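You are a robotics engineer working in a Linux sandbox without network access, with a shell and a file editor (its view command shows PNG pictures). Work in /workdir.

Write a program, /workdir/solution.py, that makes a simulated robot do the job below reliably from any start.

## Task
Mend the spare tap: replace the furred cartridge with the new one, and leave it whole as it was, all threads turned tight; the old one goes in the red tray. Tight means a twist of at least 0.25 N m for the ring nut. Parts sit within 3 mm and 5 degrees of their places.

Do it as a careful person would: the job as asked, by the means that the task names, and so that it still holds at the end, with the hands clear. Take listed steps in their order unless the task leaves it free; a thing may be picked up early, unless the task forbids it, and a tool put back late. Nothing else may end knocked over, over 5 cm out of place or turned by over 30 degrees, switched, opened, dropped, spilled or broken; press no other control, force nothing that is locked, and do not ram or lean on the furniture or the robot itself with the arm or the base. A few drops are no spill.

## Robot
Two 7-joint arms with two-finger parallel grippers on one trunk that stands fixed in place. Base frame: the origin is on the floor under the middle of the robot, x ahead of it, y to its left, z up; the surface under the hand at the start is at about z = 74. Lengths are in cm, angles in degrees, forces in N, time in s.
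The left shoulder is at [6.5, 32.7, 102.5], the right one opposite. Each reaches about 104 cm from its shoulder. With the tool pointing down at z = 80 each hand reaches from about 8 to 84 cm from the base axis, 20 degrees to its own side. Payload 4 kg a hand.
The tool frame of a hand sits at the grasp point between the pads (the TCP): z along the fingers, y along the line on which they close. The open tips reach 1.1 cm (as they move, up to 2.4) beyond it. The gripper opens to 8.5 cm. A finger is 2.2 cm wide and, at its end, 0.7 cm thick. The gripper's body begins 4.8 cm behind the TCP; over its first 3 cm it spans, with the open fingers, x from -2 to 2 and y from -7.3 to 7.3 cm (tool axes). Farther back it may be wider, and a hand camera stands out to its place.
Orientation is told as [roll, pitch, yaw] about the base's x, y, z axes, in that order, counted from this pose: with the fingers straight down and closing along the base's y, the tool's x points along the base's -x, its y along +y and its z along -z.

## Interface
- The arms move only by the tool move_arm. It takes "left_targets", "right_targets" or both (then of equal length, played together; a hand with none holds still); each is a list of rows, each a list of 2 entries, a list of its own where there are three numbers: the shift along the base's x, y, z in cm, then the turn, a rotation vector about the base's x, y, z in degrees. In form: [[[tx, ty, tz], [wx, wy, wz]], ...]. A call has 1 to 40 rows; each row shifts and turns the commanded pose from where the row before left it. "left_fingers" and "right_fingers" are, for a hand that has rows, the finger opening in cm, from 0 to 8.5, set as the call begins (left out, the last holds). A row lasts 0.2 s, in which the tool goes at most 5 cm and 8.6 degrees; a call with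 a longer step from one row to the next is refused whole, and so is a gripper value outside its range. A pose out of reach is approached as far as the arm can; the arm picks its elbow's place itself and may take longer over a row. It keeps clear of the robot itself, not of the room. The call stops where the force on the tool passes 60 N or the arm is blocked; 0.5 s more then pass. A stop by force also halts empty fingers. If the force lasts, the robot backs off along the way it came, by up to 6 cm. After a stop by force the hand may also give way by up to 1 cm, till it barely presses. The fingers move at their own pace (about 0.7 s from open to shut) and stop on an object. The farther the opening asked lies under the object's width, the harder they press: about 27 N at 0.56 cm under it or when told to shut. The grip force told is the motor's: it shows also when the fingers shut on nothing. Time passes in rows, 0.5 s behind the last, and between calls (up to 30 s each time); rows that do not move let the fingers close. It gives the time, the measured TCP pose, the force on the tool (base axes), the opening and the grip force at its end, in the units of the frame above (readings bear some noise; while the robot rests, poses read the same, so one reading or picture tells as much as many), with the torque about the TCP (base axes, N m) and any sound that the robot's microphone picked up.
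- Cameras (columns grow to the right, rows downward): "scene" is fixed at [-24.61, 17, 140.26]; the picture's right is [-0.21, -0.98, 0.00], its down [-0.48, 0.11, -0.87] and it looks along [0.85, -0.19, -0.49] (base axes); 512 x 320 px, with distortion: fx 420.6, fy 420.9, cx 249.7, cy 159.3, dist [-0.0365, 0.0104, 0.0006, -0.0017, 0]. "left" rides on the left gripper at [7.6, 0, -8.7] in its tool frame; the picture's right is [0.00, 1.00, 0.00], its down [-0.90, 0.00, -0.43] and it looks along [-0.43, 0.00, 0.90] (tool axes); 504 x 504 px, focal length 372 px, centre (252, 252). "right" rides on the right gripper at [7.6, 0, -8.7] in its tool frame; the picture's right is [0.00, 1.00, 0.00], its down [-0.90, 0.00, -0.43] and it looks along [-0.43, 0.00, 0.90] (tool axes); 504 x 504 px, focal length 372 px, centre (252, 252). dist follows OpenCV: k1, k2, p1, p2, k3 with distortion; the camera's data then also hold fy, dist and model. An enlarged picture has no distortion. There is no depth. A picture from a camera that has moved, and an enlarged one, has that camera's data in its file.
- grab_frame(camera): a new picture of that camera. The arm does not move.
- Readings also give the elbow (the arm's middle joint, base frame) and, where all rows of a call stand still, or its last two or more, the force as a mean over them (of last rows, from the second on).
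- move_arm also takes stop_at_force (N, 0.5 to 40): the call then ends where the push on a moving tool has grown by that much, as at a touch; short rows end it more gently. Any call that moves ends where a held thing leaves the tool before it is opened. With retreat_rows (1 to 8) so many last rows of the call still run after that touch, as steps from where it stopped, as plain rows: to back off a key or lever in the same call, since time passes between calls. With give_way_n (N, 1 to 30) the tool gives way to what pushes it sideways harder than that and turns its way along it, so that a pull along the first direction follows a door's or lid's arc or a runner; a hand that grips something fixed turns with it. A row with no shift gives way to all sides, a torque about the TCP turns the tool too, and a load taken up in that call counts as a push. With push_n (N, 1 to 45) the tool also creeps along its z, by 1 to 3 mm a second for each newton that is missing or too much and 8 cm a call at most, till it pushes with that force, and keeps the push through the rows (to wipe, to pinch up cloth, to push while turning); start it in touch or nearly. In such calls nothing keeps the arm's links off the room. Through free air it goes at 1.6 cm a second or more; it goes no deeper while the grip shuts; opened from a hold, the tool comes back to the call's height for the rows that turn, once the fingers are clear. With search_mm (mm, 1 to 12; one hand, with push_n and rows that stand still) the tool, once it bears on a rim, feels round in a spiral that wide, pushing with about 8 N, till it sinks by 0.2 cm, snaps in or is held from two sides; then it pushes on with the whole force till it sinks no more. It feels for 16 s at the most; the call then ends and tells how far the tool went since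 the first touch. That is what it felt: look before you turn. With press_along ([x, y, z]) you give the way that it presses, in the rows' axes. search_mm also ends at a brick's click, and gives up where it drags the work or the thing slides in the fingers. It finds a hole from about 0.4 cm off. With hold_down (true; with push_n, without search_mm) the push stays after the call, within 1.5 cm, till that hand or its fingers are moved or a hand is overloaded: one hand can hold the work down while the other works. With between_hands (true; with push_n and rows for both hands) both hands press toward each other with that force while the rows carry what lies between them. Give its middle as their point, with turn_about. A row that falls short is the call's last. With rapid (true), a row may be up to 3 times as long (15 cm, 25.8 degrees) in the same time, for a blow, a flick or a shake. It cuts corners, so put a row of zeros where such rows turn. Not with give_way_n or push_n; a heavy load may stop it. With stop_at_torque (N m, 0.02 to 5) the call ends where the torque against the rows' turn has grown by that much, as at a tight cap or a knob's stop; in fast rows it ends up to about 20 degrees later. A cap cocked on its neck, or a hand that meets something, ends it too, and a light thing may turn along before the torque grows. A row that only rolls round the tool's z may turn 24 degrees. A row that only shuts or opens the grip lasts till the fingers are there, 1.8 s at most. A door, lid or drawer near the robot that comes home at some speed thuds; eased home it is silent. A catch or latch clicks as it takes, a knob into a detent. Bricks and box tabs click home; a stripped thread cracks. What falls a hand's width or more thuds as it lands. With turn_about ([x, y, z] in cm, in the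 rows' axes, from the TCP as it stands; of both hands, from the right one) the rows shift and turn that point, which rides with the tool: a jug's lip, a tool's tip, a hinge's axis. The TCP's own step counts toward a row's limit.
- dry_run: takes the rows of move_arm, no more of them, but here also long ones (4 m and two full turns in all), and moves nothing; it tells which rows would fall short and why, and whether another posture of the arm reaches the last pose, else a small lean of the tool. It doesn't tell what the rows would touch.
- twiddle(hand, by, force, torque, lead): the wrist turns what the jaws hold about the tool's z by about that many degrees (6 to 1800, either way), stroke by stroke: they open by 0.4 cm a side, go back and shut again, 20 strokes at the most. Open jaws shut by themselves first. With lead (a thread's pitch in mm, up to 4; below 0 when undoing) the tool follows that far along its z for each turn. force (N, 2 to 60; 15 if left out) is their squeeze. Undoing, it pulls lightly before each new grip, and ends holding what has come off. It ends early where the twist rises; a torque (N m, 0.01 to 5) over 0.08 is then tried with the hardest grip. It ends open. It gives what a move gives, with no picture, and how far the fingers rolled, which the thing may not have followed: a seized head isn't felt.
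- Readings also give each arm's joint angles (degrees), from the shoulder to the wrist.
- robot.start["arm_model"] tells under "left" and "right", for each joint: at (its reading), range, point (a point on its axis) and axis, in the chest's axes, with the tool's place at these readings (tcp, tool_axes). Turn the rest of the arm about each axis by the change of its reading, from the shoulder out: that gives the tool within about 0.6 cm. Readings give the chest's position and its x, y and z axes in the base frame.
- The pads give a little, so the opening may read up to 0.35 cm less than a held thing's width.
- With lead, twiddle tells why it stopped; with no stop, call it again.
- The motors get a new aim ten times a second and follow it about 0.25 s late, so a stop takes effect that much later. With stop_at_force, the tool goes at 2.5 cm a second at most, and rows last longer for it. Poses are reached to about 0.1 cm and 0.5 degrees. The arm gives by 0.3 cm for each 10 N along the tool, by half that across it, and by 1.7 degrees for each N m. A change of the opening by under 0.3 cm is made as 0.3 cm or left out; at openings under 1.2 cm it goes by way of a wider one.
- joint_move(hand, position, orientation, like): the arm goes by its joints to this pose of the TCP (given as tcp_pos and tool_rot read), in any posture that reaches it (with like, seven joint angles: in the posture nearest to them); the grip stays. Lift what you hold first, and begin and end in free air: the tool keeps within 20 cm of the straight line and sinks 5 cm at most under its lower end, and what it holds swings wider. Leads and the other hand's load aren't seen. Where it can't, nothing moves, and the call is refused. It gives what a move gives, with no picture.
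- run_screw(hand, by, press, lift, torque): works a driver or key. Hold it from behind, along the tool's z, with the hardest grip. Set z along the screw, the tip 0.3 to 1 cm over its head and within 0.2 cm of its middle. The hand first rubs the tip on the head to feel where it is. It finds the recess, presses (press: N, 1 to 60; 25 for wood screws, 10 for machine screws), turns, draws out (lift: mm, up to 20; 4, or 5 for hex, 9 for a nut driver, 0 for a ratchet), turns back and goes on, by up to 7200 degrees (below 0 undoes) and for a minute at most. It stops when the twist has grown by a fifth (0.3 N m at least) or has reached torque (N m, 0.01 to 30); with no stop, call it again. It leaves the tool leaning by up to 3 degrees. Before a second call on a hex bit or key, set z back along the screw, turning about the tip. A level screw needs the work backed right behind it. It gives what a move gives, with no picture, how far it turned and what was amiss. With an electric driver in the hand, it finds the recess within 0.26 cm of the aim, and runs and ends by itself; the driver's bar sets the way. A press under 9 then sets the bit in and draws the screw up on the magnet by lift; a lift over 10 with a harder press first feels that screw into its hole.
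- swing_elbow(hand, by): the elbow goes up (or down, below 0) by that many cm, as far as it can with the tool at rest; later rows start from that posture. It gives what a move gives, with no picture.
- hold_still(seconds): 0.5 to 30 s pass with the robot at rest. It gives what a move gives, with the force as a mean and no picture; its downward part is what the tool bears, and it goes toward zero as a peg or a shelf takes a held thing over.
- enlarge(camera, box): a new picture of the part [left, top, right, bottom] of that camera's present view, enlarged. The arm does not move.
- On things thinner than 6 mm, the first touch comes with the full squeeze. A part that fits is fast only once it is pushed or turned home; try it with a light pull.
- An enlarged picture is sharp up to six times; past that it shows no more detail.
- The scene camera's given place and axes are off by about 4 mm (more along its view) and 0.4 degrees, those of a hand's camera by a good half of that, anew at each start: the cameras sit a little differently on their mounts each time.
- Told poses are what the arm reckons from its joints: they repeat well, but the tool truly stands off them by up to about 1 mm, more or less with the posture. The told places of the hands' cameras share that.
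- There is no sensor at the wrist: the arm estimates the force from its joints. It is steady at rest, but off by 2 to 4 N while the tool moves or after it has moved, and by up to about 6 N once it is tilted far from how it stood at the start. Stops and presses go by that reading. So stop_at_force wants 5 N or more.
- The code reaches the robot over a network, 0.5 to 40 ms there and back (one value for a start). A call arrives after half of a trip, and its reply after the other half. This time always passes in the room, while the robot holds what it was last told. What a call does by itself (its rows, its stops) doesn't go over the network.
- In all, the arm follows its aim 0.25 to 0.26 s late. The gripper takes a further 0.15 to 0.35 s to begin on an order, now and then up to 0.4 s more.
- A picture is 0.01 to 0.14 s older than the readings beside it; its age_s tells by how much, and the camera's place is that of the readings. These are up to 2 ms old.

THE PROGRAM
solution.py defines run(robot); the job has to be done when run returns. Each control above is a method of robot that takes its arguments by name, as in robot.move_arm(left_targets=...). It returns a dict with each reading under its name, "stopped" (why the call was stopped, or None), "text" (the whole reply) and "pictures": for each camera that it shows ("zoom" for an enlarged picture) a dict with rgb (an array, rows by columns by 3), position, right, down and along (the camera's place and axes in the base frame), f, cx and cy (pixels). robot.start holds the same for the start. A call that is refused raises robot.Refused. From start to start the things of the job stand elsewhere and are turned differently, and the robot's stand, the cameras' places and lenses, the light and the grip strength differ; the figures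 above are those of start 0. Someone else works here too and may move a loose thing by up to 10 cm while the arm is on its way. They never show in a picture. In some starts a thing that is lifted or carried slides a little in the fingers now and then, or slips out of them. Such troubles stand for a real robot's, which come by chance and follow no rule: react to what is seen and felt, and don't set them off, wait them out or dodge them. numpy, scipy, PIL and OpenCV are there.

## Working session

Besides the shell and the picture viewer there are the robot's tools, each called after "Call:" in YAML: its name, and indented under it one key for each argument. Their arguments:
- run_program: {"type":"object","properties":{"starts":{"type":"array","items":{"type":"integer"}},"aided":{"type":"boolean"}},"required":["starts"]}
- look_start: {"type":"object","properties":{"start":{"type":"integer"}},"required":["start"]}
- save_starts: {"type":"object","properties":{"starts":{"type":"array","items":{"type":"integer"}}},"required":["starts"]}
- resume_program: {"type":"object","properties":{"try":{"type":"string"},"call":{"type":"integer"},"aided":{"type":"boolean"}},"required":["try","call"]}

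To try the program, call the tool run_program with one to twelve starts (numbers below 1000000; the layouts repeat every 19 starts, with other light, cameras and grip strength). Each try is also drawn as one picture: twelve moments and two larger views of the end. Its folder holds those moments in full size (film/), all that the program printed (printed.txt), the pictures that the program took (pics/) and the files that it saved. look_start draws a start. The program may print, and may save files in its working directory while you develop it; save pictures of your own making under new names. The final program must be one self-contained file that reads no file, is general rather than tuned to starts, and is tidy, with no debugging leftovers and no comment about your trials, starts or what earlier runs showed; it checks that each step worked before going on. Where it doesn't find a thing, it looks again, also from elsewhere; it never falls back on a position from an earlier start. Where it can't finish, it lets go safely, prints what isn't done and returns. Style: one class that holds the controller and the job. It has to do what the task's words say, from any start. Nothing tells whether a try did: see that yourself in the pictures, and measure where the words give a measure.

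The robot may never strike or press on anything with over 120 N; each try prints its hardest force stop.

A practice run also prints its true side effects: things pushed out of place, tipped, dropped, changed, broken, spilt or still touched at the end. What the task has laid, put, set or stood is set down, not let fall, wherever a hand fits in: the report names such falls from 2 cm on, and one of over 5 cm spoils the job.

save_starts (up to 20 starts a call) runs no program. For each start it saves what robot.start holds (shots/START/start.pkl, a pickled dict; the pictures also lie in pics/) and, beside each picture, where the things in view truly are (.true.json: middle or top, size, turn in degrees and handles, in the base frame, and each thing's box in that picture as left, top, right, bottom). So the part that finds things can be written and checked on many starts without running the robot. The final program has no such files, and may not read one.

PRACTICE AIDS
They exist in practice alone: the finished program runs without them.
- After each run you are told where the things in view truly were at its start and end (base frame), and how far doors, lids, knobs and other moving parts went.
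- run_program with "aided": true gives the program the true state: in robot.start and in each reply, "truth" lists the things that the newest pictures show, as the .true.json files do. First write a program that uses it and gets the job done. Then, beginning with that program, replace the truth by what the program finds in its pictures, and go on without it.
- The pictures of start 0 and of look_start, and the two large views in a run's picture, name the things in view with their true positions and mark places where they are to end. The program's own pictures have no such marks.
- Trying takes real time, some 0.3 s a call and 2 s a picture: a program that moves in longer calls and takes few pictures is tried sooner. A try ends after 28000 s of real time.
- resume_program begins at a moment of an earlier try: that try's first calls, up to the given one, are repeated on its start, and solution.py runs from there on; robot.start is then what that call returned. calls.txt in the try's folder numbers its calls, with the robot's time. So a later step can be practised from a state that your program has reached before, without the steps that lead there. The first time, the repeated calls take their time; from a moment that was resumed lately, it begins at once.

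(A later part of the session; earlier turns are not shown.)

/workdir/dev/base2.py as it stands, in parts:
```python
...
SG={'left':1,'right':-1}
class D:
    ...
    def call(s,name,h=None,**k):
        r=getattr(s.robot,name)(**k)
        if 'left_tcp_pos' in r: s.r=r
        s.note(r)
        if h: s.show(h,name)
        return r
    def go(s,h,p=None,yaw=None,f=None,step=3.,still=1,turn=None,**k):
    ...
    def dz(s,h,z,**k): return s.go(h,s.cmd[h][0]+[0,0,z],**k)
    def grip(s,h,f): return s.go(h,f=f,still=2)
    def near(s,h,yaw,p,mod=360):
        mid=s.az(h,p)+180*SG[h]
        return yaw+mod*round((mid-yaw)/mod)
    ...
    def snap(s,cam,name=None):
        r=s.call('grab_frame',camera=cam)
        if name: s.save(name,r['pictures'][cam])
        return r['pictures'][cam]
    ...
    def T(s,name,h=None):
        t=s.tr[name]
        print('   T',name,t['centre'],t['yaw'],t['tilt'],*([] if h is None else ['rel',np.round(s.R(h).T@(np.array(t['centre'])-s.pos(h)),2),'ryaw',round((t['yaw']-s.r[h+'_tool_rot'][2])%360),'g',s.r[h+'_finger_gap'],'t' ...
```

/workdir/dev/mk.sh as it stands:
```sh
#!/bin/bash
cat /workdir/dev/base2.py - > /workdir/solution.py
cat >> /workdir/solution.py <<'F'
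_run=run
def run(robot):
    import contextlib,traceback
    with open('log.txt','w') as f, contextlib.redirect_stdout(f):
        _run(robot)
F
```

Call:
run_program:
  starts: [10]
  aided: true

```text
start 10: the program ran to its end; ended at 79 s after 50 calls; force stops 0; side effects: mt lever is still touched; picture: runs/016_start10/film.png
truly, at the start (base frame, cm): new cartridge middle [56.0, -12.9, 77.4], turned 113.0 degrees; ring nut middle [46.0, -3.9, 83.3], turned 0.0 degrees; tap lever middle [46.0, -7.4, 87.4], turned 0.0 degrees; red tray top [56.0, 12.1, 74.4], turned 0.0 degrees; mixer tap leaflet middle [53.5, 31.5, 87.3], turned 0.0 degrees
truly, at the end (base frame, cm): new cartridge middle [56.0, -12.9, 77.4], turned 113.0 degrees; ring nut middle [46.0, -3.9, 83.3], turned 0.0 degrees; tap lever middle [45.5, -7.4, 89.2], turned -15.0 degrees; furred cartridge middle [46.0, -3.9, 83.8], turned 0.0 degrees; red tray top [56.0, 12.1, 74.4], turned 0.0 degrees; red tray middle [56.0, 12.1, 75.1], turned 0.0 degrees; blue caramel jar middle [70.5, -7.4, 76.2], turned 0.0 degrees; red jam jar middle [70.5, 2.6, 76.2], turned 0.0 degrees; striped tea towel middle [4.0, 44.8, 100.8], its own corners [[20.8, 45.8, 88.7], [-10.7, 45.6, 87.4], [-12.0, 44.2, 89.9], [19.0, 43.7, 88.7]], 6% lying open; mixer tap leaflet middle [53.5, 31.5, 87.3], turned 0.0 degrees; brown carton left wall middle [84.5, -1.9, 74.8], turned to 2.0 degrees (shut 90.0, open 0.0); brown carton left bottom flap middle [84.5, -10.6, 74.8], turned to 0.0 degrees (shut 90.0, open 0.0); brown carton left top flap middle [84.5, 6.8, 74.8], turned to 0.0 degrees (shut 90.0, open 0.0); brown carton middle [87.5, -1.9, 74.2], turned 0.0 degrees; brown carton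 front bottom flap middle [87.5, -11.0, 74.2], turned to 0.0 degrees (shut 90.0, open 0.0)
truly, parts that move: brown carton left wall turns from 90 (shut) to 0 (open) degrees: 2 at the start, 2 to 2 on the way, 2 at the end; brown carton left bottom flap turns from 90 (shut) to 0 (open) degrees: 0 at the start, 0 to 0 on the way, 0 at the end; brown carton left top flap turns from 90 (shut) to 0 (open) degrees: 0 at the start, 0 to 0 on the way, 0 at the end; brown carton front bottom flap turns from 90 (shut) to 0 (open) degrees: 0 at the start, 0 to 0 on the way, 0 at the end; brown carton front top flap turns from 90 (shut) to 0 (open) degrees: 0 at the start, 0 to 0 on the way, 0 at the end
```

```bash
cd /workdir; r=$(ls -d runs/* | tail -1); cut -c1-130 $r/log.txt | grep -v stopped; python3 -c "
import pickle
for i in range(19):
    s=pickle.load(open(f'shots/{i}/start.pkl','rb'))
    print([(c,p['f'],p['cx'],p['rgb'].shape[1],p.get('dist') is not None) for c,p in s['pictures'].items() if c!='scene'], s['pictures']['scene'].get('model'),s['pictures']['scene'].get('dist'))
"
```

```text
   T tap lever [46.0, -7.4, 87.4] 0.0 0 rel [-3.46 -0.05  0.51] ryaw 90 g 4.2 t 9.8
== dyaw 0 off 0
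   T tap lever [45.9, -7.4, 89.7] 0.0 0 rel [-3.5  -0.03  0.48] ryaw 90 g 4.2 t 12.8
move 15.4 [46.02, -3.91, 88.01] [0.1, -0.1, -90.0] F [1.4, -0.6, 0.5] M [-0.05, 0.33, 0.11] g 4.2 37.2 J7 40.0
   T tap lever [46.0, -7.4, 87.6] 0.0 0 rel [-3.49 -0.02  0.42] ryaw 90 g 4.2 t 15.4
move 16.7 [46.03, -3.91, 88.0] [0.2, -0.1, -90.1] F [0.6, -1.6, 5.3] M [-0.06, 0.36, 0.11] g 4.2 37.5 J7 39.9
   T tap lever [46.0, -7.4, 87.6] 0.0 0 rel [-3.49 -0.03  0.41] ryaw 90 g 4.2 t 16.7
move 18.0 [46.05, -3.9, 87.99] [0.2, -0.1, -90.1] F [-0.8, -2.8, 10.9] M [-0.09, 0.38, 0.11] g 4.2 37.5 J7 39.9
   T tap lever [46.0, -7.4, 87.5] 0.0 0 rel [-3.5  -0.05  0.5 ] ryaw 90 g 4.2 t 18.0
move 19.3 [46.06, -3.91, 87.98] [0.3, -0.1, -90.1] F [-1.6, -3.7, 14.5] M [-0.11, 0.42, 0.1] g 4.2 37.7 J7 39.9
   T tap lever [46.0, -7.4, 87.5] 0.0 0 rel [-3.49 -0.06  0.49] ryaw 90 g 4.2 t 19.3
move 20.6 [46.04, -3.92, 87.9] [0.3, -0.1, -90.0] F [-3.2, -4.8, 19.2] M [-0.14, 0.41, 0.03] g 4.2 37.1 J7 39.9
   >> heard: snap
   T tap lever [46.0, -7.4, 87.4] 0.0 0 rel [-3.48 -0.04  0.51] ryaw 90 g 4.2 t 20.6
== dyaw 8 off 0
   T tap lever [46.4, -7.3, 89.7] 8.0 0 rel [-3.44 -0.09  0.48] ryaw 90 g 4.2 t 24.0
move 26.6 [46.03, -3.9, 88.0] [0.1, -0.1, -82.0] F [0.9, 0.2, 0.6] M [-0.06, 0.08, 0.1] g 4.2 37.5 J7 46.8
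   T tap lever [46.5, -7.3, 87.6] 8.0 0 rel [-3.43 -0.01  0.41] ryaw 90 g 4.2 t 26.6
move 27.9 [46.04, -3.89, 87.99] [0.2, -0.1, -82.0] F [-0.2, -0.6, 5.5] M [-0.09, 0.11, 0.09] g 4.2 37.0 J7 46.8
   T tap lever [46.5, -7.3, 87.6] 8.0 0 rel [-3.44 -0.02  0.4 ] ryaw 90 g 4.2 t 27.9
move 29.2 [46.05, -3.89, 87.98] [0.3, -0.1, -82.0] F [-1.4, -1.8, 11.1] M [-0.12, 0.13, 0.09] g 4.2 38.0 J7 46.8
   T tap lever [46.5, -7.3, 87.5] 8.0 0 rel [-3.44 -0.03  0.49] ryaw 90 g 4.2 t 29.2
move 30.5 [46.06, -3.9, 87.97] [0.3, -0.1, -82.0] F [-2.3, -2.7, 14.7] M [-0.13, 0.17, 0.09] g 4.2 37.7 J7 46.8
   T tap lever [46.5, -7.3, 87.5] 8.0 0 rel [-3.43 -0.04  0.48] ryaw 90 g 4.2 t 30.5
move 31.8 [46.05, -3.93, 87.88] [0.3, -0.1, -82.0] F [-3.6, -4.6, 18.6] M [-0.1, 0.31, 0.12] g 4.2 37.3 J7 46.7
   >> heard: snap
   T tap lever [46.5, -7.4, 87.4] 8.0 0 rel [-3.5  -0.04  0.49] ryaw 90 g 4.2 t 31.8
move 33.1 [46.02, -3.84, 87.75] [0.3, -0.1, -77.4] F [-3.2, -3.7, 17.9] M [0.1, 0.14, -0.09] g 4.2 37.4 J7 50.4
   T tap lever [46.5, -7.4, 87.4] 8.0 0 rel [-3.58 -0.31  0.35] ryaw 85 g 4.2 t 33.1
move 34.4 [45.98, -3.78, 87.66] [0.4, 0.1, -72.2] F [-2.9, -2.2, 17.1] M [-0.1, 0.23, -0.04] g 4.12 35.3 J7 54.8
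   T tap lever [46.5, -7.4, 87.4] 8.0 0 rel [-3.61 -0.61  0.25] ryaw 80 g 4.12 t 34.4
move 35.7 [45.96, -3.75, 87.58] [0.1, 0.0, -67.7] F [-2.6, -1.0, 15.5] M [-0.05, 0.14, -0.26] g 4.12 33.3 J7 58.5
   T tap lever [46.5, -7.4, 87.4] 8.0 0 rel [-3.58 -0.89  0.18] ryaw 76 g 4.12 t 35.7
== dyaw 15 off 0
   T tap lever [46.1, -7.6, 90.1] 0.0 0 rel [-3.58 -0.9   0.15] ryaw 75 g 4.12 t 39.1
move 41.8 [45.98, -3.79, 87.7] [-0.1, 0.0, -75.0] F [0.9, 0.4, 2.4] M [0.06, 0.21, 0.08] g 4.12 33.4 J7 52.6
   T tap lever [46.0, -7.4, 87.6] 0.0 0 rel [-3.49 -0.91  0.1 ] ryaw 75 g 4.12 t 41.8
move 43.1 [46.0, -3.79, 87.7] [0.0, 0.0, -75.0] F [0.0, -0.8, 7.3] M [0.02, 0.24, 0.07] g 4.12 33.4 J7 52.5
   T tap lever [46.0, -7.4, 87.6] 0.0 0 rel [-3.49 -0.93  0.1 ] ryaw 75 g 4.12 t 43.1
move 44.4 [46.02, -3.77, 87.69] [0.1, 0.0, -75.0] F [-0.6, -1.3, 10.9] M [-0.01, 0.27, 0.07] g 4.12 32.4 J7 52.5
   T tap lever [46.1, -7.4, 87.6] 0.0 0 rel [-3.53 -0.86  0.09] ryaw 75 g 4.12 t 44.4
move 45.7 [46.02, -3.74, 87.68] [0.1, 0.0, -75.0] F [-2.1, -2.5, 16.3] M [-0.02, 0.31, 0.06] g 4.12 33.3 J7 52.4
   T tap lever [46.1, -7.4, 87.5] 0.0 0 rel [-3.56 -0.87  0.18] ryaw 75 g 4.12 t 45.7
move 47.0 [46.01, -3.75, 87.57] [0.2, 0.0, -75.0] F [-2.5, -2.0, 20.5] M [-0.21, 0.31, 0.07] g 4.12 33.4 J7 52.4
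   >> heard: snap
   T tap lever [46.0, -7.4, 87.4] 0.0 0 rel [-3.52 -0.95  0.17] ryaw 75 g 4.12 t 47.0
== dyaw 0 off 0.1
   T tap lever [45.2, -7.4, 90.0] -14.0 0 rel [-3.53 -0.93  0.17] ryaw 76 g 4.12 t 50.6
move 53.3 [46.06, -3.79, 87.72] [0.0, 0.2, -89.8] F [-0.1, 0.1, 1.4] M [-0.07, 0.09, 0.04] g 4.12 33.5 J7 40.2
   T tap lever [45.2, -7.3, 87.6] -14.0 0 rel [-3.51 -0.87  0.11] ryaw 76 g 4.12 t 53.3
move 54.6 [46.07, -3.77, 87.71] [0.1, 0.2, -89.8] F [-0.8, -0.7, 6.2] M [-0.11, 0.12, 0.04] g 4.12 33.5 J7 40.1
   T tap lever [45.2, -7.3, 87.5] -14.0 0 rel [-3.53 -0.88  0.2 ] ryaw 76 g 4.12 t 54.6
move 55.9 [46.08, -3.75, 87.7] [0.1, 0.2, -89.8] F [-1.8, -1.6, 10.0] M [-0.15, 0.14, 0.04] g 4.12 33.6 J7 40.1
   T tap lever [45.2, -7.3, 87.5] -14.0 0 rel [-3.55 -0.89  0.19] ryaw 76 g 4.12 t 55.9
move 57.2 [46.08, -3.75, 87.69] [0.2, 0.3, -89.8] F [-2.1, -1.5, 14.9] M [-0.14, 0.16, 0.03] g 4.12 33.3 J7 40.1
   T tap lever [45.2, -7.3, 87.5] -14.0 0 rel [-3.55 -0.89  0.17] ryaw 76 g 4.12 t 57.2
move 58.5 [46.04, -3.75, 87.56] [0.2, 0.2, -89.8] F [-3.4, -2.2, 19.3] M [-0.17, 0.19, 0.17] g 4.12 33.2 J7 40.0
   >> heard: snap
   T tap lever [45.1, -7.3, 87.4] -14.0 0 rel [-3.55 -0.95  0.14] ryaw 76 g 4.12 t 58.5
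== dyaw 0 off 0.2
   T tap lever [45.3, -7.5, 90.1] -15.0 0 rel [-3.56 -0.93  0.09] ryaw 75 g 4.12 t 62.0
move 63.6 [46.17, -3.87, 89.23] [-0.1, 0.3, -89.8] F [-0.3, 0.3, -0.3] M [0.03, 0.17, 0.07] g 4.12 33.3 J7 41.0
   T tap lever [45.3, -7.4, 89.1] -15.0 0 rel [-3.53 -0.88  0.11] ryaw 75 g 4.12 t 63.6
move 64.9 [46.17, -3.77, 89.2] [0.1, -0.1, -89.8] F [-1.4, 1.0, 3.8] M [0.06, 0.02, 0.01] g 4.12 33.1 J7 40.6
   T tap lever [45.3, -7.3, 89.1] -14.0 0 rel [-3.53 -0.88  0.1 ] ryaw 76 g 4.12 t 64.9
move 66.2 [46.14, -3.76, 89.17] [0.1, -0.1, -89.7] F [-2.8, 0.1, 8.7] M [0.06, 0.07, 0.02] g 4.12 33.6 J7 40.5
   T tap lever [45.2, -7.3, 89.0] -14.0 0 rel [-3.53 -0.96  0.17] ryaw 76 g 4.12 t 66.2
move 67.5 [46.09, -3.79, 88.27] [0.0, -0.2, -89.7] F [-1.7, 1.8, -0.9] M [0.17, -0.07, 0.09] g 4.12 33.4 J7 40.3
   T tap lever [45.2, -7.3, 88.2] -14.0 0 rel [-3.51 -0.91  0.08] ryaw 76 g 4.12 t 67.5
move 68.8 [46.09, -3.76, 88.1] [0.0, -0.2, -89.7] F [-3.1, 2.1, 0.9] M [0.04, -0.04, 0.02] g 4.12 32.9 J7 40.2
   T tap lever [45.2, -7.3, 88.0] -14.0 0 rel [-3.53 -0.91  0.11] ryaw 76 g 4.12 t 68.8
== dyaw 0 off 0.3
   T tap lever [45.4, -7.5, 90.0] -15.0 0 rel [-3.54 -0.94  0.12] ryaw 75 g 4.12 t 71.7
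move 73.3 [46.39, -3.93, 89.36] [0.1, -0.2, -90.3] F [1.0, -0.7, 1.3] M [0.01, 0.12, 0.24] g 4.12 33.0 J7 40.4
   T tap lever [45.4, -7.5, 89.3] -15.0 0 rel [-3.57 -0.97  0.07] ryaw 75 g 4.12 t 73.3
move 74.6 [46.4, -3.93, 89.36] [0.1, -0.2, -90.3] F [0.2, -1.5, 6.1] M [0.0, 0.18, 0.24] g 4.12 33.3 J7 40.4
   T tap lever [45.5, -7.5, 89.2] -15.0 0 rel [-3.57 -0.88  0.17] ryaw 75 g 4.12 t 74.6
move 75.9 [46.41, -3.92, 89.36] [0.1, 0.1, -90.3] F [0.2, -2.6, 11.8] M [-0.11, 0.23, 0.14] g 4.12 33.1 J7 40.5
   T tap lever [45.5, -7.4, 89.2] -15.0 0 rel [-3.48 -0.89  0.15] ryaw 75 g 4.12 t 75.9
move 77.2 [46.41, -3.92, 89.36] [0.2, 0.2, -90.3] F [-0.7, -1.8, 16.7] M [-0.08, 0.29, 0.13] g 4.12 33.4 J7 40.7
   T tap lever [45.5, -7.4, 89.2] -15.0 0 rel [-3.49 -0.89  0.14] ryaw 75 g 4.12 t 77.2
move 78.5 [46.42, -3.9, 89.35] [0.3, 0.2, -90.3] F [-0.8, -3.4, 21.9] M [-0.13, 0.32, 0.14] g 4.12 33.4 J7 40.6
   T tap lever [45.5, -7.4, 89.2] -15.0 0 rel [-3.51 -0.9   0.13] ryaw 75 g 4.12 t 78.5
[('right', 372.1, 252.0, 504, False), ('left', 372.1, 252.0, 504, False)] radial [-0.0365  0.0104  0.0006 -0.0017  0.    ]
[('right', 372.1, 252.0, 504, False), ('left', 372.1, 252.0, 504, False)] radial [-0.0365  0.0104  0.0006 -0.0017  0.    ]
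[('right', 372.1, 252.0, 504, False), ('left', 372.1, 252.0, 504, False)] radial [-0.0365  0.0104  0.0006 -0.0017  0.    ]
[('right', 372.1, 252.0, 504, False), ('left', 372.1, 252.0, 504, False)] radial [-0.0365  0.0104  0.0006 -0.0017  0.    ]
[('right', 372.1, 252.0, 504, False), ('left', 372.1, 252.0, 504, False)] radial [-0.0365  0.0104  0.0006 -0.0017  0.    ]
[('right', 372.1, 252.0, 504, False), ('left', 372.1, 252.0, 504, False)] radial [-0.0365  0.0104  0.0006 -0.0017  0.    ]
[('right', 372.1, 252.0, 504, False), ('left', 372.1, 252.0, 504, False)] radial [-0.0365  0.0104  0.0006 -0.0017  0.    ]
[('right', 372.1, 252.0, 504, False), ('left', 372.1, 252.0, 504, False)] radial [-0.0365  0.0104  0.0006 -0.0017  0.    ]
[('right', 372.1, 252.0, 504, False), ('left', 372.1, 252.0, 504, False)] radial [-0.0365  0.0104  0.0006 -0.0017  0.    ]
[('right', 372.1, 252.0, 504, False), ('left', 372.1, 252.0, 504, False)] radial [-0.0365  0.0104  0.0006 -0.0017  0.    ]
[('right', 372.1, 252.0, 504, False), ('left', 372.1, 252.0, 504, False)] radial [-0.0365  0.0104  0.0006 -0.0017  0.    ]
[('right', 372.1, 252.0, 504, False), ('left', 372.1, 252.0, 504, False)] radial [-0.0365  0.0104  0.0006 -0.0017  0.    ]
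[('right', 372.1, 252.0, 504, False), ('left', 372.1, 252.0, 504, False)] radial [-0.0365  0.0104  0.0006 -0.0017  0.    ]
[('right', 372.1, 252.0, 504, False), ('left', 372.1, 252.0, 504, False)] radial [-0.0365  0.0104  0.0006 -0.0017  0.    ]
[('right', 372.1, 252.0, 504, False), ('left', 372.1, 252.0, 504, False)] radial [-0.0365  0.0104  0.0006 -0.0017  0.    ]
[('right', 372.1, 252.0, 504, False), ('left', 372.1, 252.0, 504, False)] radial [-0.0365  0.0104  0.0006 -0.0017  0.    ]
[('right', 372.1, 252.0, 504, False), ('left', 372.1, 252.0, 504, False)] radial [-0.0365  0.0104  0.0006 -0.0017  0.    ]
[('right', 372.1, 252.0, 504, False), ('left', 372.1, 252.0, 504, False)] radial [-0.0365  0.0104  0.0006 -0.0017  0.    ]
[('right', 372.1, 252.0, 504, False), ('left', 372.1, 252.0, 504, False)] radial [-0.0365  0.0104  0.0006 -0.0017  0.    ]
```

```bash
cd /workdir; dev/mk.sh <<'E'
def run(robot):
    d=D(robot); N='tap lever'
    tap=np.array(d.tr['ring nut']['centre'])[:2]; ty=d.tr['ring nut']['yaw']
    h='right'; o='left'; d.quiet=True
    d.go(o,[30,38*SG[o],112])
    yaw=d.near(h,ty-90,tap)
    d.go(h,[*tap,98],yaw,f=6.5); d.snap(h); d.go(h,[*tap,87.9],step=1.5); d.grip(h,0); d.T(N,h)
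    d.go(h,[*tap,92],step=0.7); d.T(N,h)
    P=tap+[9,-9]
    d.go(h,[*P,92]); d.go(h,[*P,77.5]); d.dz(h,-2,step=0.4,stop_at_force=5); d.T(N,h); d.grip(h,6.5); d.T(N)
    d.go(h,[*P,90]); d.snap(h,'v0'); d.T(N)
    d.go(h,[*tap,92],f=7); d.snap(h,'v1');d.go(h,[*tap,84.3],step=1.5,still=2); d.grip(h,0); N='ring nut'
    d.quiet=False
    def m(): print(d.r[h+'_tool_rot'][2],'Mz',d.r[h+'_moment'][2],'g',d.r[h+'_finger_gap'],d.r[h+'_gripper_force'],'nut',d.tr[N]['yaw'],d.tr[N]['centre'][2], 'heard' in d.r['text'])
    d.quiet=True
    for dy in [2]*10+[-2]*25+[-5]*10:
        d.go(h,yaw=d.cmd[h][1]+dy,still=3); m()
E
```

```text
(no output)
```

Call:
run_program:
  starts: [3]
  aided: true

```text
start 3: the program ran to its end; ended at 88 s after 61 calls; force stops 0; side effects: mt nut is still touched; picture: runs/017_start3/film.png
truly, at the start (base frame, cm): new cartridge middle [46.2, 8.7, 77.4], turned -157.0 degrees; ring nut middle [51.0, 0.1, 83.3], turned -45.0 degrees; tap lever middle [48.5, -2.4, 87.4], turned -45.0 degrees; red tray top [69.4, 4.3, 74.4], turned -45.0 degrees
truly, at the end (base frame, cm): new cartridge middle [46.2, 8.7, 77.4], turned -157.0 degrees; ring nut middle [51.0, 0.1, 83.3], turned -57.0 degrees; tap lever middle [57.6, -11.4, 76.0], turned -45.0 degrees; furred cartridge middle [51.0, 0.1, 83.8], turned -45.0 degrees; red tray top [69.4, 4.3, 74.4], turned -45.0 degrees; red tray middle [69.4, 4.3, 75.1], turned -45.0 degrees; blue caramel jar middle [65.8, -19.7, 76.2], turned -45.0 degrees; red jam jar middle [72.9, -12.7, 76.2], turned -45.0 degrees; mixer tap leaflet middle [81.8, 18.2, 87.3], turned -45.0 degrees; striped tea towel middle [55.7, 64.2, 100.8], its own corners [[68.3, 53.0, 88.7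], [45.9, 75.1, 87.4], [44.0, 75.1, 89.9], [65.5, 52.8, 88.7]], 6% lying open; brown carton left wall middle [79.6, -25.7, 74.8], turned to 2.0 degrees (shut 90.0, open 0.0); brown carton middle [81.7, -27.9, 74.2], turned -45.0 degrees
truly, parts that move: brown carton left wall turns from 90 (shut) to 0 (open) degrees: 2 at the start, 2 to 2 on the way, 2 at the end; brown carton left bottom flap turns from 90 (shut) to 0 (open) degrees: 0 at the start, 0 to 0 on the way, 0 at the end; brown carton front bottom flap turns from 90 (shut) to 0 (open) degrees: 0 at the start, 0 to 0 on the way, 0 at the end
```

```bash
cd /workdir; r=$(ls -d runs/* | tail -1); cut -c1-130 $r/log.txt | grep -v stopped
```

```text
   T tap lever [48.5, -2.4, 87.4] -45.0 0 rel [-3.57  0.02  0.6 ] ryaw 90 g 4.2 t 12.4
   T tap lever [48.5, -2.4, 91.6] -45.0 0 rel [-3.56 -0.01  0.53] ryaw 90 g 4.2 t 14.3
move 19.4 [60.08, -8.87, 76.57] [-0.1, 0.0, -134.9] F [-1.4, 0.4, 0.8] M [-0.12, -0.13, 0.02] g 4.2 24.8 J7 21.7
   T tap lever [57.6, -11.4, 76.0] -45.0 0 rel [-3.54  0.03  0.57] ryaw 90 g 4.2 t 19.4
   T tap lever [57.6, -11.4, 76.0] -45.0 0
   T tap lever [57.6, -11.4, 76.0] -45.0 0
-133.1 Mz 0.12 g 5.07 24.6 nut -43.0 83.3 False
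-131.1 Mz -0.16 g 5.07 23.9 nut -41.0 83.3 False
-129.1 Mz 0.05 g 5.07 24.8 nut -39.0 83.3 False
-126.9 Mz 0.03 g 5.07 24.7 nut -37.0 83.3 False
-125.1 Mz 0.1 g 5.07 24.8 nut -35.0 83.3 False
-123.0 Mz 0.15 g 5.07 24.5 nut -33.0 83.3 False
-121.1 Mz -0.11 g 5.07 24.6 nut -31.0 83.3 False
-119.2 Mz -0.09 g 5.07 24.4 nut -29.0 83.3 False
-116.9 Mz -0.21 g 5.07 25.0 nut -27.0 83.3 False
-115.2 Mz -0.18 g 5.07 24.9 nut -25.0 83.3 False
-116.9 Mz -0.14 g 5.07 24.9 nut -27.0 83.3 False
-118.9 Mz 0.03 g 5.07 24.6 nut -29.0 83.3 False
-121.1 Mz -0.13 g 5.07 24.6 nut -31.0 83.3 False
-123.1 Mz -0.17 g 5.07 25.0 nut -33.0 83.3 False
-124.8 Mz -0.14 g 5.07 25.4 nut -35.0 83.3 False
-127.1 Mz -0.19 g 5.07 24.5 nut -37.0 83.3 False
-128.8 Mz -0.14 g 5.07 24.7 nut -39.0 83.3 False
-130.9 Mz -0.22 g 5.07 24.1 nut -41.0 83.3 False
-132.9 Mz -0.1 g 5.07 24.7 nut -43.0 83.3 False
-135.0 Mz -0.22 g 5.07 24.0 nut -45.0 83.3 False
-137.1 Mz -0.01 g 5.07 24.1 nut -47.0 83.3 False
-139.0 Mz 0.0 g 5.07 25.0 nut -49.0 83.3 False
-140.8 Mz -0.17 g 5.07 24.4 nut -51.0 83.3 False
-142.5 Mz 0.05 g 5.07 25.5 nut -52.0 83.3 False
-144.5 Mz 0.02 g 5.07 25.0 nut -52.0 83.3 False
-146.5 Mz 0.16 g 5.07 24.1 nut -52.0 83.3 False
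-149.0 Mz 0.2 g 5.04 24.4 nut -52.0 83.3 False
-150.9 Mz 0.13 g 5.04 23.1 nut -52.0 83.3 False
-152.9 Mz 0.04 g 5.01 22.4 nut -52.0 83.3 False
-154.5 Mz 0.03 g 5.01 22.3 nut -53.0 83.3 False
-156.4 Mz 0.12 g 5.01 22.9 nut -54.0 83.3 False
-158.2 Mz 0.6 g 5.04 23.0 nut -55.0 83.3 False
-160.2 Mz 0.11 g 5.04 23.7 nut -56.0 83.3 False
-162.5 Mz 0.15 g 5.07 23.7 nut -56.0 83.3 False
-164.6 Mz 0.05 g 5.07 24.8 nut -56.0 83.3 False
-169.9 Mz -0.12 g 5.07 25.0 nut -56.0 83.3 False
-174.7 Mz -0.04 g 5.07 24.9 nut -56.0 83.3 False
-179.7 Mz -0.07 g 5.01 22.4 nut -56.0 83.3 False
175.6 Mz 0.26 g 5.04 23.7 nut -56.0 83.3 False
170.5 Mz 0.2 g 5.07 24.5 nut -56.0 83.3 False
165.6 Mz 0.17 g 5.07 24.6 nut -57.0 83.3 False
160.1 Mz -0.16 g 5.04 23.3 nut -57.0 83.3 False
155.8 Mz 0.39 g 5.01 23.0 nut -57.0 83.3 False
150.6 Mz 0.14 g 5.07 24.6 nut -57.0 83.3 False
145.4 Mz 0.18 g 5.07 24.9 nut -57.0 83.3 False
```

```bash
cd /workdir; dev/mk.sh <<'E'
def run(robot):
    d=D(robot); N='tap lever'
    tap=np.array(d.tr['ring nut']['centre'])[:2]; ty=d.tr['ring nut']['yaw']
    h='right'; o='left'; d.quiet=True
    d.go(o,[30,38*SG[o],112])
    yaw=d.near(h,ty-90,tap)
    d.go(h,[*tap,98],yaw,f=6.5); d.snap(h); d.go(h,[*tap,87.9],step=1.5); d.grip(h,0); d.T(N,h)
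    d.go(h,[*tap,92],step=0.7); d.T(N,h)
    P=tap+[9,-9]
    d.go(h,[*P,92]); d.go(h,[*P,77.5]); d.dz(h,-2,step=0.4,stop_at_force=5); d.T(N,h); d.grip(h,6.5); d.T(N)
    d.go(h,[*P,90]); d.snap(h,'v0'); d.T(N)
    d.go(h,[*tap,92],yaw+11.25,f=7); d.snap(h,'v1');d.go(h,[*tap,84.3],step=1.5,still=2); d.grip(h,0); N='ring nut'
    d.show=lambda *a:None
    def m(tag=''): print(tag,d.r[h+'_tool_rot'][2],'Mz',d.r[h+'_moment'][2],'g',d.r[h+'_finger_gap'],d.r[h+'_gripper_force'],'nut',d.tr[N]['yaw'],d.tr[N]['centre'][2], [l[:90] for l in d.r['text'].split('\n') if l.startswith(('heard','stopped','fingers','strokes'))])
    m()
    for tq in [0.15,0.2,0.25,0.3,0.35,0.4,0.5,0.6,0.8,1.0]:
        d.go(h,yaw=d.cmd[h][1]+30,turn=5,still=1); m('   back')
        d.go(h,yaw=d.cmd[h][1]-58,turn=1.5,still=0,stop_at_torque=tq); m(tq)
    d.go(h,yaw=d.cmd[h][1]-70,turn=2,still=0); m('on')
    d.go(h,yaw=d.cmd[h][1]+60,turn=5,still=1); m('   back')
    for tq in [0.25,0.4,0.8]:
        d.call('twiddle',hand=h,by=120,force=30,lead=1.5,torque=tq); m('tw%g'%tq)
E
```

```text
(no output)
```

Call:
run_program:
  starts: [2]
  aided: true

```text
start 2: the program ran to its end; ended at 166 s after 41 calls; force stops 0; side effects: none; picture: runs/018_start2/film.png
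truly, at the start (base frame, cm): new cartridge middle [57.7, 5.3, 77.4], turned 125.0 degrees; ring nut middle [51.0, 0.1, 83.3], turned -45.0 degrees; tap lever middle [48.5, -2.4, 87.4], turned -45.0 degrees; red tray top [69.4, 4.3, 74.4], turned -45.0 degrees
truly, at the end (base frame, cm): new cartridge middle [57.7, 5.3, 77.4], turned 125.0 degrees; ring nut middle [51.0, 0.1, 83.3], turned -64.0 degrees; tap lever middle [49.0, -10.7, 75.3], turned 142.0 degrees; furred cartridge middle [51.0, 0.1, 83.8], turned -46.0 degrees; red tray top [69.4, 4.3, 74.4], turned -45.0 degrees; red tray middle [69.4, 4.3, 75.1], turned -45.0 degrees; blue caramel jar middle [65.8, -19.7, 76.2], turned -45.0 degrees; red jam jar middle [72.9, -12.7, 76.2], turned -45.0 degrees; mixer tap leaflet middle [80.7, 17.6, 87.3], turned -50.0 degrees; striped tea towel middle [55.7, 64.2, 100.8], its own corners [[68.3, 53.0, 88.7], [45.9, 75.1, 87.4], [44.0, 75.1, 89.9], [65.5, 52.8, 88.7]], 6% lying open; brown carton left wall middle [79.6, -25.7, 74.8], turned to 2.0 degrees (shut 90.0, open 0.0); brown carton left top flap middle [85.8, -19.6, 74.8], turned to 0.0 degrees (shut 90.0, open 0.0); brown carton middle [81.7, -27.9, 74.2], turned -45.0 degrees
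truly, parts that move: brown carton left wall turns from 90 (shut) to 0 (open) degrees: 2 at the start, 2 to 2 on the way, 2 at the end; brown carton left top flap turns from 90 (shut) to 0 (open) degrees: 0 at the start, 0 to 0 on the way, 0 at the end; brown carton left bottom flap turns from 90 (shut) to 0 (open) degrees: 0 at the start, 0 to 0 on the way, 0 at the end; brown carton front bottom flap turns from 90 (shut) to 0 (open) degrees: 0 at the start, 0 to 0 on the way, 0 at the end
```

```bash
cd /workdir; r=$(ls -d runs/* | tail -1); cut -c1-230 $r/log.txt | tail -n +5
```

```text
move 18.4 [59.95, -8.94, 76.39] [0.0, 0.0, -134.9] F [0.2, -1.6, 0.5] M [0.18, 0.1, 0.18] g 0.0 24.0 J7 31.1
   >> stopped in row 5 (right hand): the force on the tool changed by as much as was asked; the commanded pose now l
   T tap lever [49.0, -10.7, 75.3] 142.0 173 rel [-8.98 -6.51  1.09] ryaw 277 g 0.0 t 18.4
   T tap lever [49.0, -10.7, 75.3] 142.0 173
   T tap lever [49.0, -10.7, 75.3] 142.0 173
 -123.6 Mz 0.31 g 5.0 43.0 nut -45.0 83.3 []
   back -93.7 Mz 0.0 g 5.0 43.2 nut -15.0 83.3 []
0.15 -121.6 Mz 0.21 g 5.0 43.6 nut -43.0 83.3 ['stopped in row 20 (right hand): the torque grew by the amount asked; the commanded pose is']
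   back -91.6 Mz 0.03 g 5.0 43.6 nut -13.0 83.3 []
0.2 -128.4 Mz -0.29 g 5.0 43.5 nut -49.0 83.3 ['stopped in row 26 (right hand): the torque grew by the amount asked; the commanded pose is']
   back -98.1 Mz 0.08 g 5.0 43.5 nut -19.0 83.3 []
0.25 -132.0 Mz 0.42 g 5.0 42.5 nut -53.0 83.3 ['stopped in row 24 (right hand): the torque grew by the amount asked; the commanded pose is']
   back -101.8 Mz 0.03 g 5.0 43.2 nut -23.0 83.3 []
0.3 -126.1 Mz -0.01 g 5.0 43.2 nut -47.0 83.3 ['stopped in row 18 (right hand): the torque grew by the amount asked; the commanded pose is']
   back -95.8 Mz 0.04 g 5.0 43.5 nut -17.0 83.3 []
0.35 -129.8 Mz -0.1 g 5.0 43.3 nut -51.0 83.3 ['stopped in row 24 (right hand): the torque grew by the amount asked; the commanded pose is']
   back -99.5 Mz 0.11 g 5.0 43.6 nut -21.0 83.3 []
0.4 -133.4 Mz -0.24 g 5.0 43.8 nut -54.0 83.3 ['stopped in row 24 (right hand): the torque grew by the amount asked; the commanded pose is']
   back -103.1 Mz 0.01 g 5.0 43.3 nut -24.0 83.3 []
0.5 -138.4 Mz -0.64 g 5.0 43.7 nut -59.0 83.3 ['stopped in row 26 (right hand): the torque grew by the amount asked; the commanded pose is']
   back -108.3 Mz -0.03 g 5.0 43.4 nut -30.0 83.3 []
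0.6 -133.2 Mz -0.15 g 5.0 43.4 nut -54.0 83.3 ['stopped in row 18 (right hand): the torque grew by the amount asked; the commanded pose is']
   back -102.9 Mz 0.06 g 5.0 43.5 nut -24.0 83.3 []
0.8 -141.0 Mz 0.25 g 5.0 43.5 nut -61.0 83.3 ['stopped in row 27 (right hand): the torque grew by the amount asked; the commanded pose is']
   back -110.7 Mz 0.0 g 5.0 43.5 nut -33.0 83.3 []
1.0 -138.7 Mz -0.27 g 5.0 43.7 nut -59.0 83.3 ['stopped in row 21 (right hand): the torque grew by the amount asked; the commanded pose is']
on 152.0 Mz 0.08 g 5.03 43.8 nut -64.0 83.3 []
   back -148.8 Mz -0.39 g 5.07 43.9 nut -63.0 83.3 []
tw0.25 -147.0 Mz -0.01 g 6.39 0.0 nut -63.0 83.3 ['fingers rolled: 0.0', 'strokes: 2', 'stopped: the twist at the wrist rose to the torque asked for']
tw0.4 -146.2 Mz 0.02 g 6.39 0.1 nut -63.0 83.3 ['fingers rolled: 0.0', 'strokes: 2', 'stopped: the twist at the wrist rose to the torque asked for']
tw0.8 70.5 Mz 0.0 g 7.51 0.1 nut -64.0 83.3 ['fingers rolled: 120.0', 'strokes: 3']
```

```bash
cd /workdir; ls; ls dev runs; cat dev/base2.py; cat dev/mk.sh; cat dev/last.sh; cat dev/mont.py
```

```text
dev
pics
runs
shots
solution.py
start0
tmp
dev:
base.py
base2.py
last.sh
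mk.sh
mont.py

runs:
002_start2
003_start2
004_start2
005_start2
006_start2
007_start2
008_start2
009_start2
010_start2
011_start2
012_start2
013_start2
014_start2
015_start14
015_start2
015_start3
015_start4
015_start5
015_start6
015_start7
015_start9
016_start10
017_start3
018_start2
import numpy as np, cv2, time, pickle
from scipy.spatial.transform import Rotation as Rot
R0=np.diag([-1.,1,-1])
def rpy2R(r): return Rot.from_euler('xyz',r,degrees=True).as_matrix()@R0
def yawR(y,tilt=0): return Rot.from_euler('z',y,degrees=True).as_matrix()@Rot.from_euler('y',tilt,degrees=True).as_matrix()@R0
SG={'left':1,'right':-1}
class D:
    def __init__(s,robot):
        s.robot=robot; s.r=robot.start; s.cmd={}; s.tr={}; s.quiet=False; s.note(robot.start)
        for h in SG: s.sync(h)
    def note(s,r):
        for t in r.get('truth',[]):
            if t['name']=='red tray' and 'top' not in t: continue
            s.tr[t['name']]=t
    def az(s,h,p): return np.degrees(np.arctan2(p[1]-33*SG[h],p[0]-6))
    def sync(s,h):
        p=s.pos(h); y=s.r[h+'_tool_rot'][2]
        est=s.az(h,p)+SG[h]*(180-s.r[h+'_joint angles'][6])
        y+=360*round((est-y)/360)
        s.cmd[h]=(p,y,s.R(h))
    def pos(s,h): return np.array(s.r[h+'_tcp_pos'])
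    def R(s,h): return rpy2R(s.r[h+'_tool_rot'])
    def show(s,h,tag=''):
        r=s.r
        if s.quiet and not r['stopped']: return
        print(tag[:4],r['t'],r[h+'_tcp_pos'],r[h+'_tool_rot'],'F',r[h+'_wrist_force'],'M',r[h+'_moment'],'g',r[h+'_finger_gap'],r[h+'_gripper_force'],'J7',r[h+'_joint angles'][6])
        ex=[l[:110] for l in r['text'].split('\n') if not l.startswith(('t:','left_','right_','chest')) and 'joints allow' not in l]
        if ex: print('   >>',' | '.join(ex))
    def call(s,name,h=None,**k):
        r=getattr(s.robot,name)(**k)
        if 'left_tcp_pos' in r: s.r=r
        s.note(r)
        if h: s.show(h,name)
        return r
    def go(s,h,p=None,yaw=None,f=None,step=3.,still=1,turn=None,**k):
        p0,y0,Rc=s.cmd[h]
        p=p0 if p is None else np.array(p,float); yaw=y0 if yaw is None else yaw
        d=p-p0; turn=turn or (20 if np.linalg.norm(d)<1e-6 else 8)
        n=int(max(1,np.ceil(np.linalg.norm(d)/step),np.ceil(abs(yaw-y0)/turn)))
        rows=[];Rp=Rc
        for i in range(1,n+1):
            Rn=yawR(y0+(yaw-y0)*i/n) if np.linalg.norm(d)>1e-6 else Rot.from_euler('z',(yaw-y0)/n,degrees=True).as_matrix()@Rp
            rows.append([(d/n).tolist(),Rot.from_matrix(Rn@Rp.T).as_rotvec(degrees=True).tolist()]); Rp=Rn
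        rows+=[[[0,0,0],[0,0,0]]]*still
        for i in range(0,len(rows),40):
            a={h+'_targets':rows[i:i+40]}
            if f is not None: a[h+'_fingers']=f
            r=s.call('move_arm',h,**a,**k)
            if r['stopped'] or 'out of reach' in r['text']: s.sync(h); return r
        s.cmd[h]=(p,yaw,Rp)
        return r
    def dz(s,h,z,**k): return s.go(h,s.cmd[h][0]+[0,0,z],**k)
    def grip(s,h,f): return s.go(h,f=f,still=2)
    def near(s,h,yaw,p,mod=360):
        mid=s.az(h,p)+180*SG[h]
        return yaw+mod*round((mid-yaw)/mod)
    def save(s,name,p):
        cv2.imwrite(name+'.png',p['rgb'][...,::-1]); pickle.dump((dict(p),{k:v for k,v in s.r.items() if k not in('pictures',)},dict(s.tr)),open(name+'.pkl','wb'))
    def snap(s,cam,name=None):
        r=s.call('grab_frame',camera=cam)
        if name: s.save(name,r['pictures'][cam])
        return r['pictures'][cam]
    def zoom(s,cam,name,P,half,c=None):
        c=c or s.snap(cam)
        d=np.array(P)-c['position']; z=d@c['along']; u=c['cx']+c['f']*d@c['right']/z; v=c['cy']+c['f']*d@c['down']/z
        hh=half*c['f']/z
        H,W=c['rgb'].shape[:2]
        b=[max(0,u-hh*W/H),max(0,v-hh),min(W,u+hh*W/H),min(H,v+hh)]
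        r=s.robot.enlarge(camera=cam,box=[int(x) for x in b]); s.save(name,r['pictures']['zoom']); return r['pictures']['zoom']
    def T(s,name,h=None):
        t=s.tr[name]
        print('   T',name,t['centre'],t['yaw'],t['tilt'],*([] if h is None else ['rel',np.round(s.R(h).T@(np.array(t['centre'])-s.pos(h)),2),'ryaw',round((t['yaw']-s.r[h+'_tool_rot'][2])%360),'g',s.r[h+'_finger_gap'],'t',s.r['t']]))
#!/bin/bash
cat /workdir/dev/base2.py - > /workdir/solution.py
cat >> /workdir/solution.py <<'F'
_run=run
def run(robot):
    import contextlib,traceback
    with open('log.txt','w') as f, contextlib.redirect_stdout(f):
        _run(robot)
F
#!/bin/bash
cd /workdir; r=$(ls -d runs/* | tail -1); c=${1:-3}; shift; python3 dev/mont.py $c ${S:-504} $(for p in "${@:-[vz]*.png}"; do ls $r/$p; done)
import sys,cv2,numpy as np,os
cols=int(sys.argv[1]); S=int(sys.argv[2])
g=[]
for n in sys.argv[3:]:
    im=cv2.imread(n); k=S/im.shape[1]; im=cv2.resize(im,None,fx=k,fy=k,interpolation=cv2.INTER_AREA if k<1 else cv2.INTER_CUBIC)
    cv2.putText(im,os.path.basename(n)[:-4],(4,14),0,0.45,(0,255,255),1); g.append(im)
H=max(i.shape[0] for i in g); g=[cv2.copyMakeBorder(i,0,H-i.shape[0],0,S-i.shape[1],0) for i in g]
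while len(g)%cols: g.append(g[0]*0)
cv2.imwrite('/workdir/tmp/a.png',np.vstack([np.hstack(g[r:r+cols]) for r in range(0,len(g),cols)]))
```

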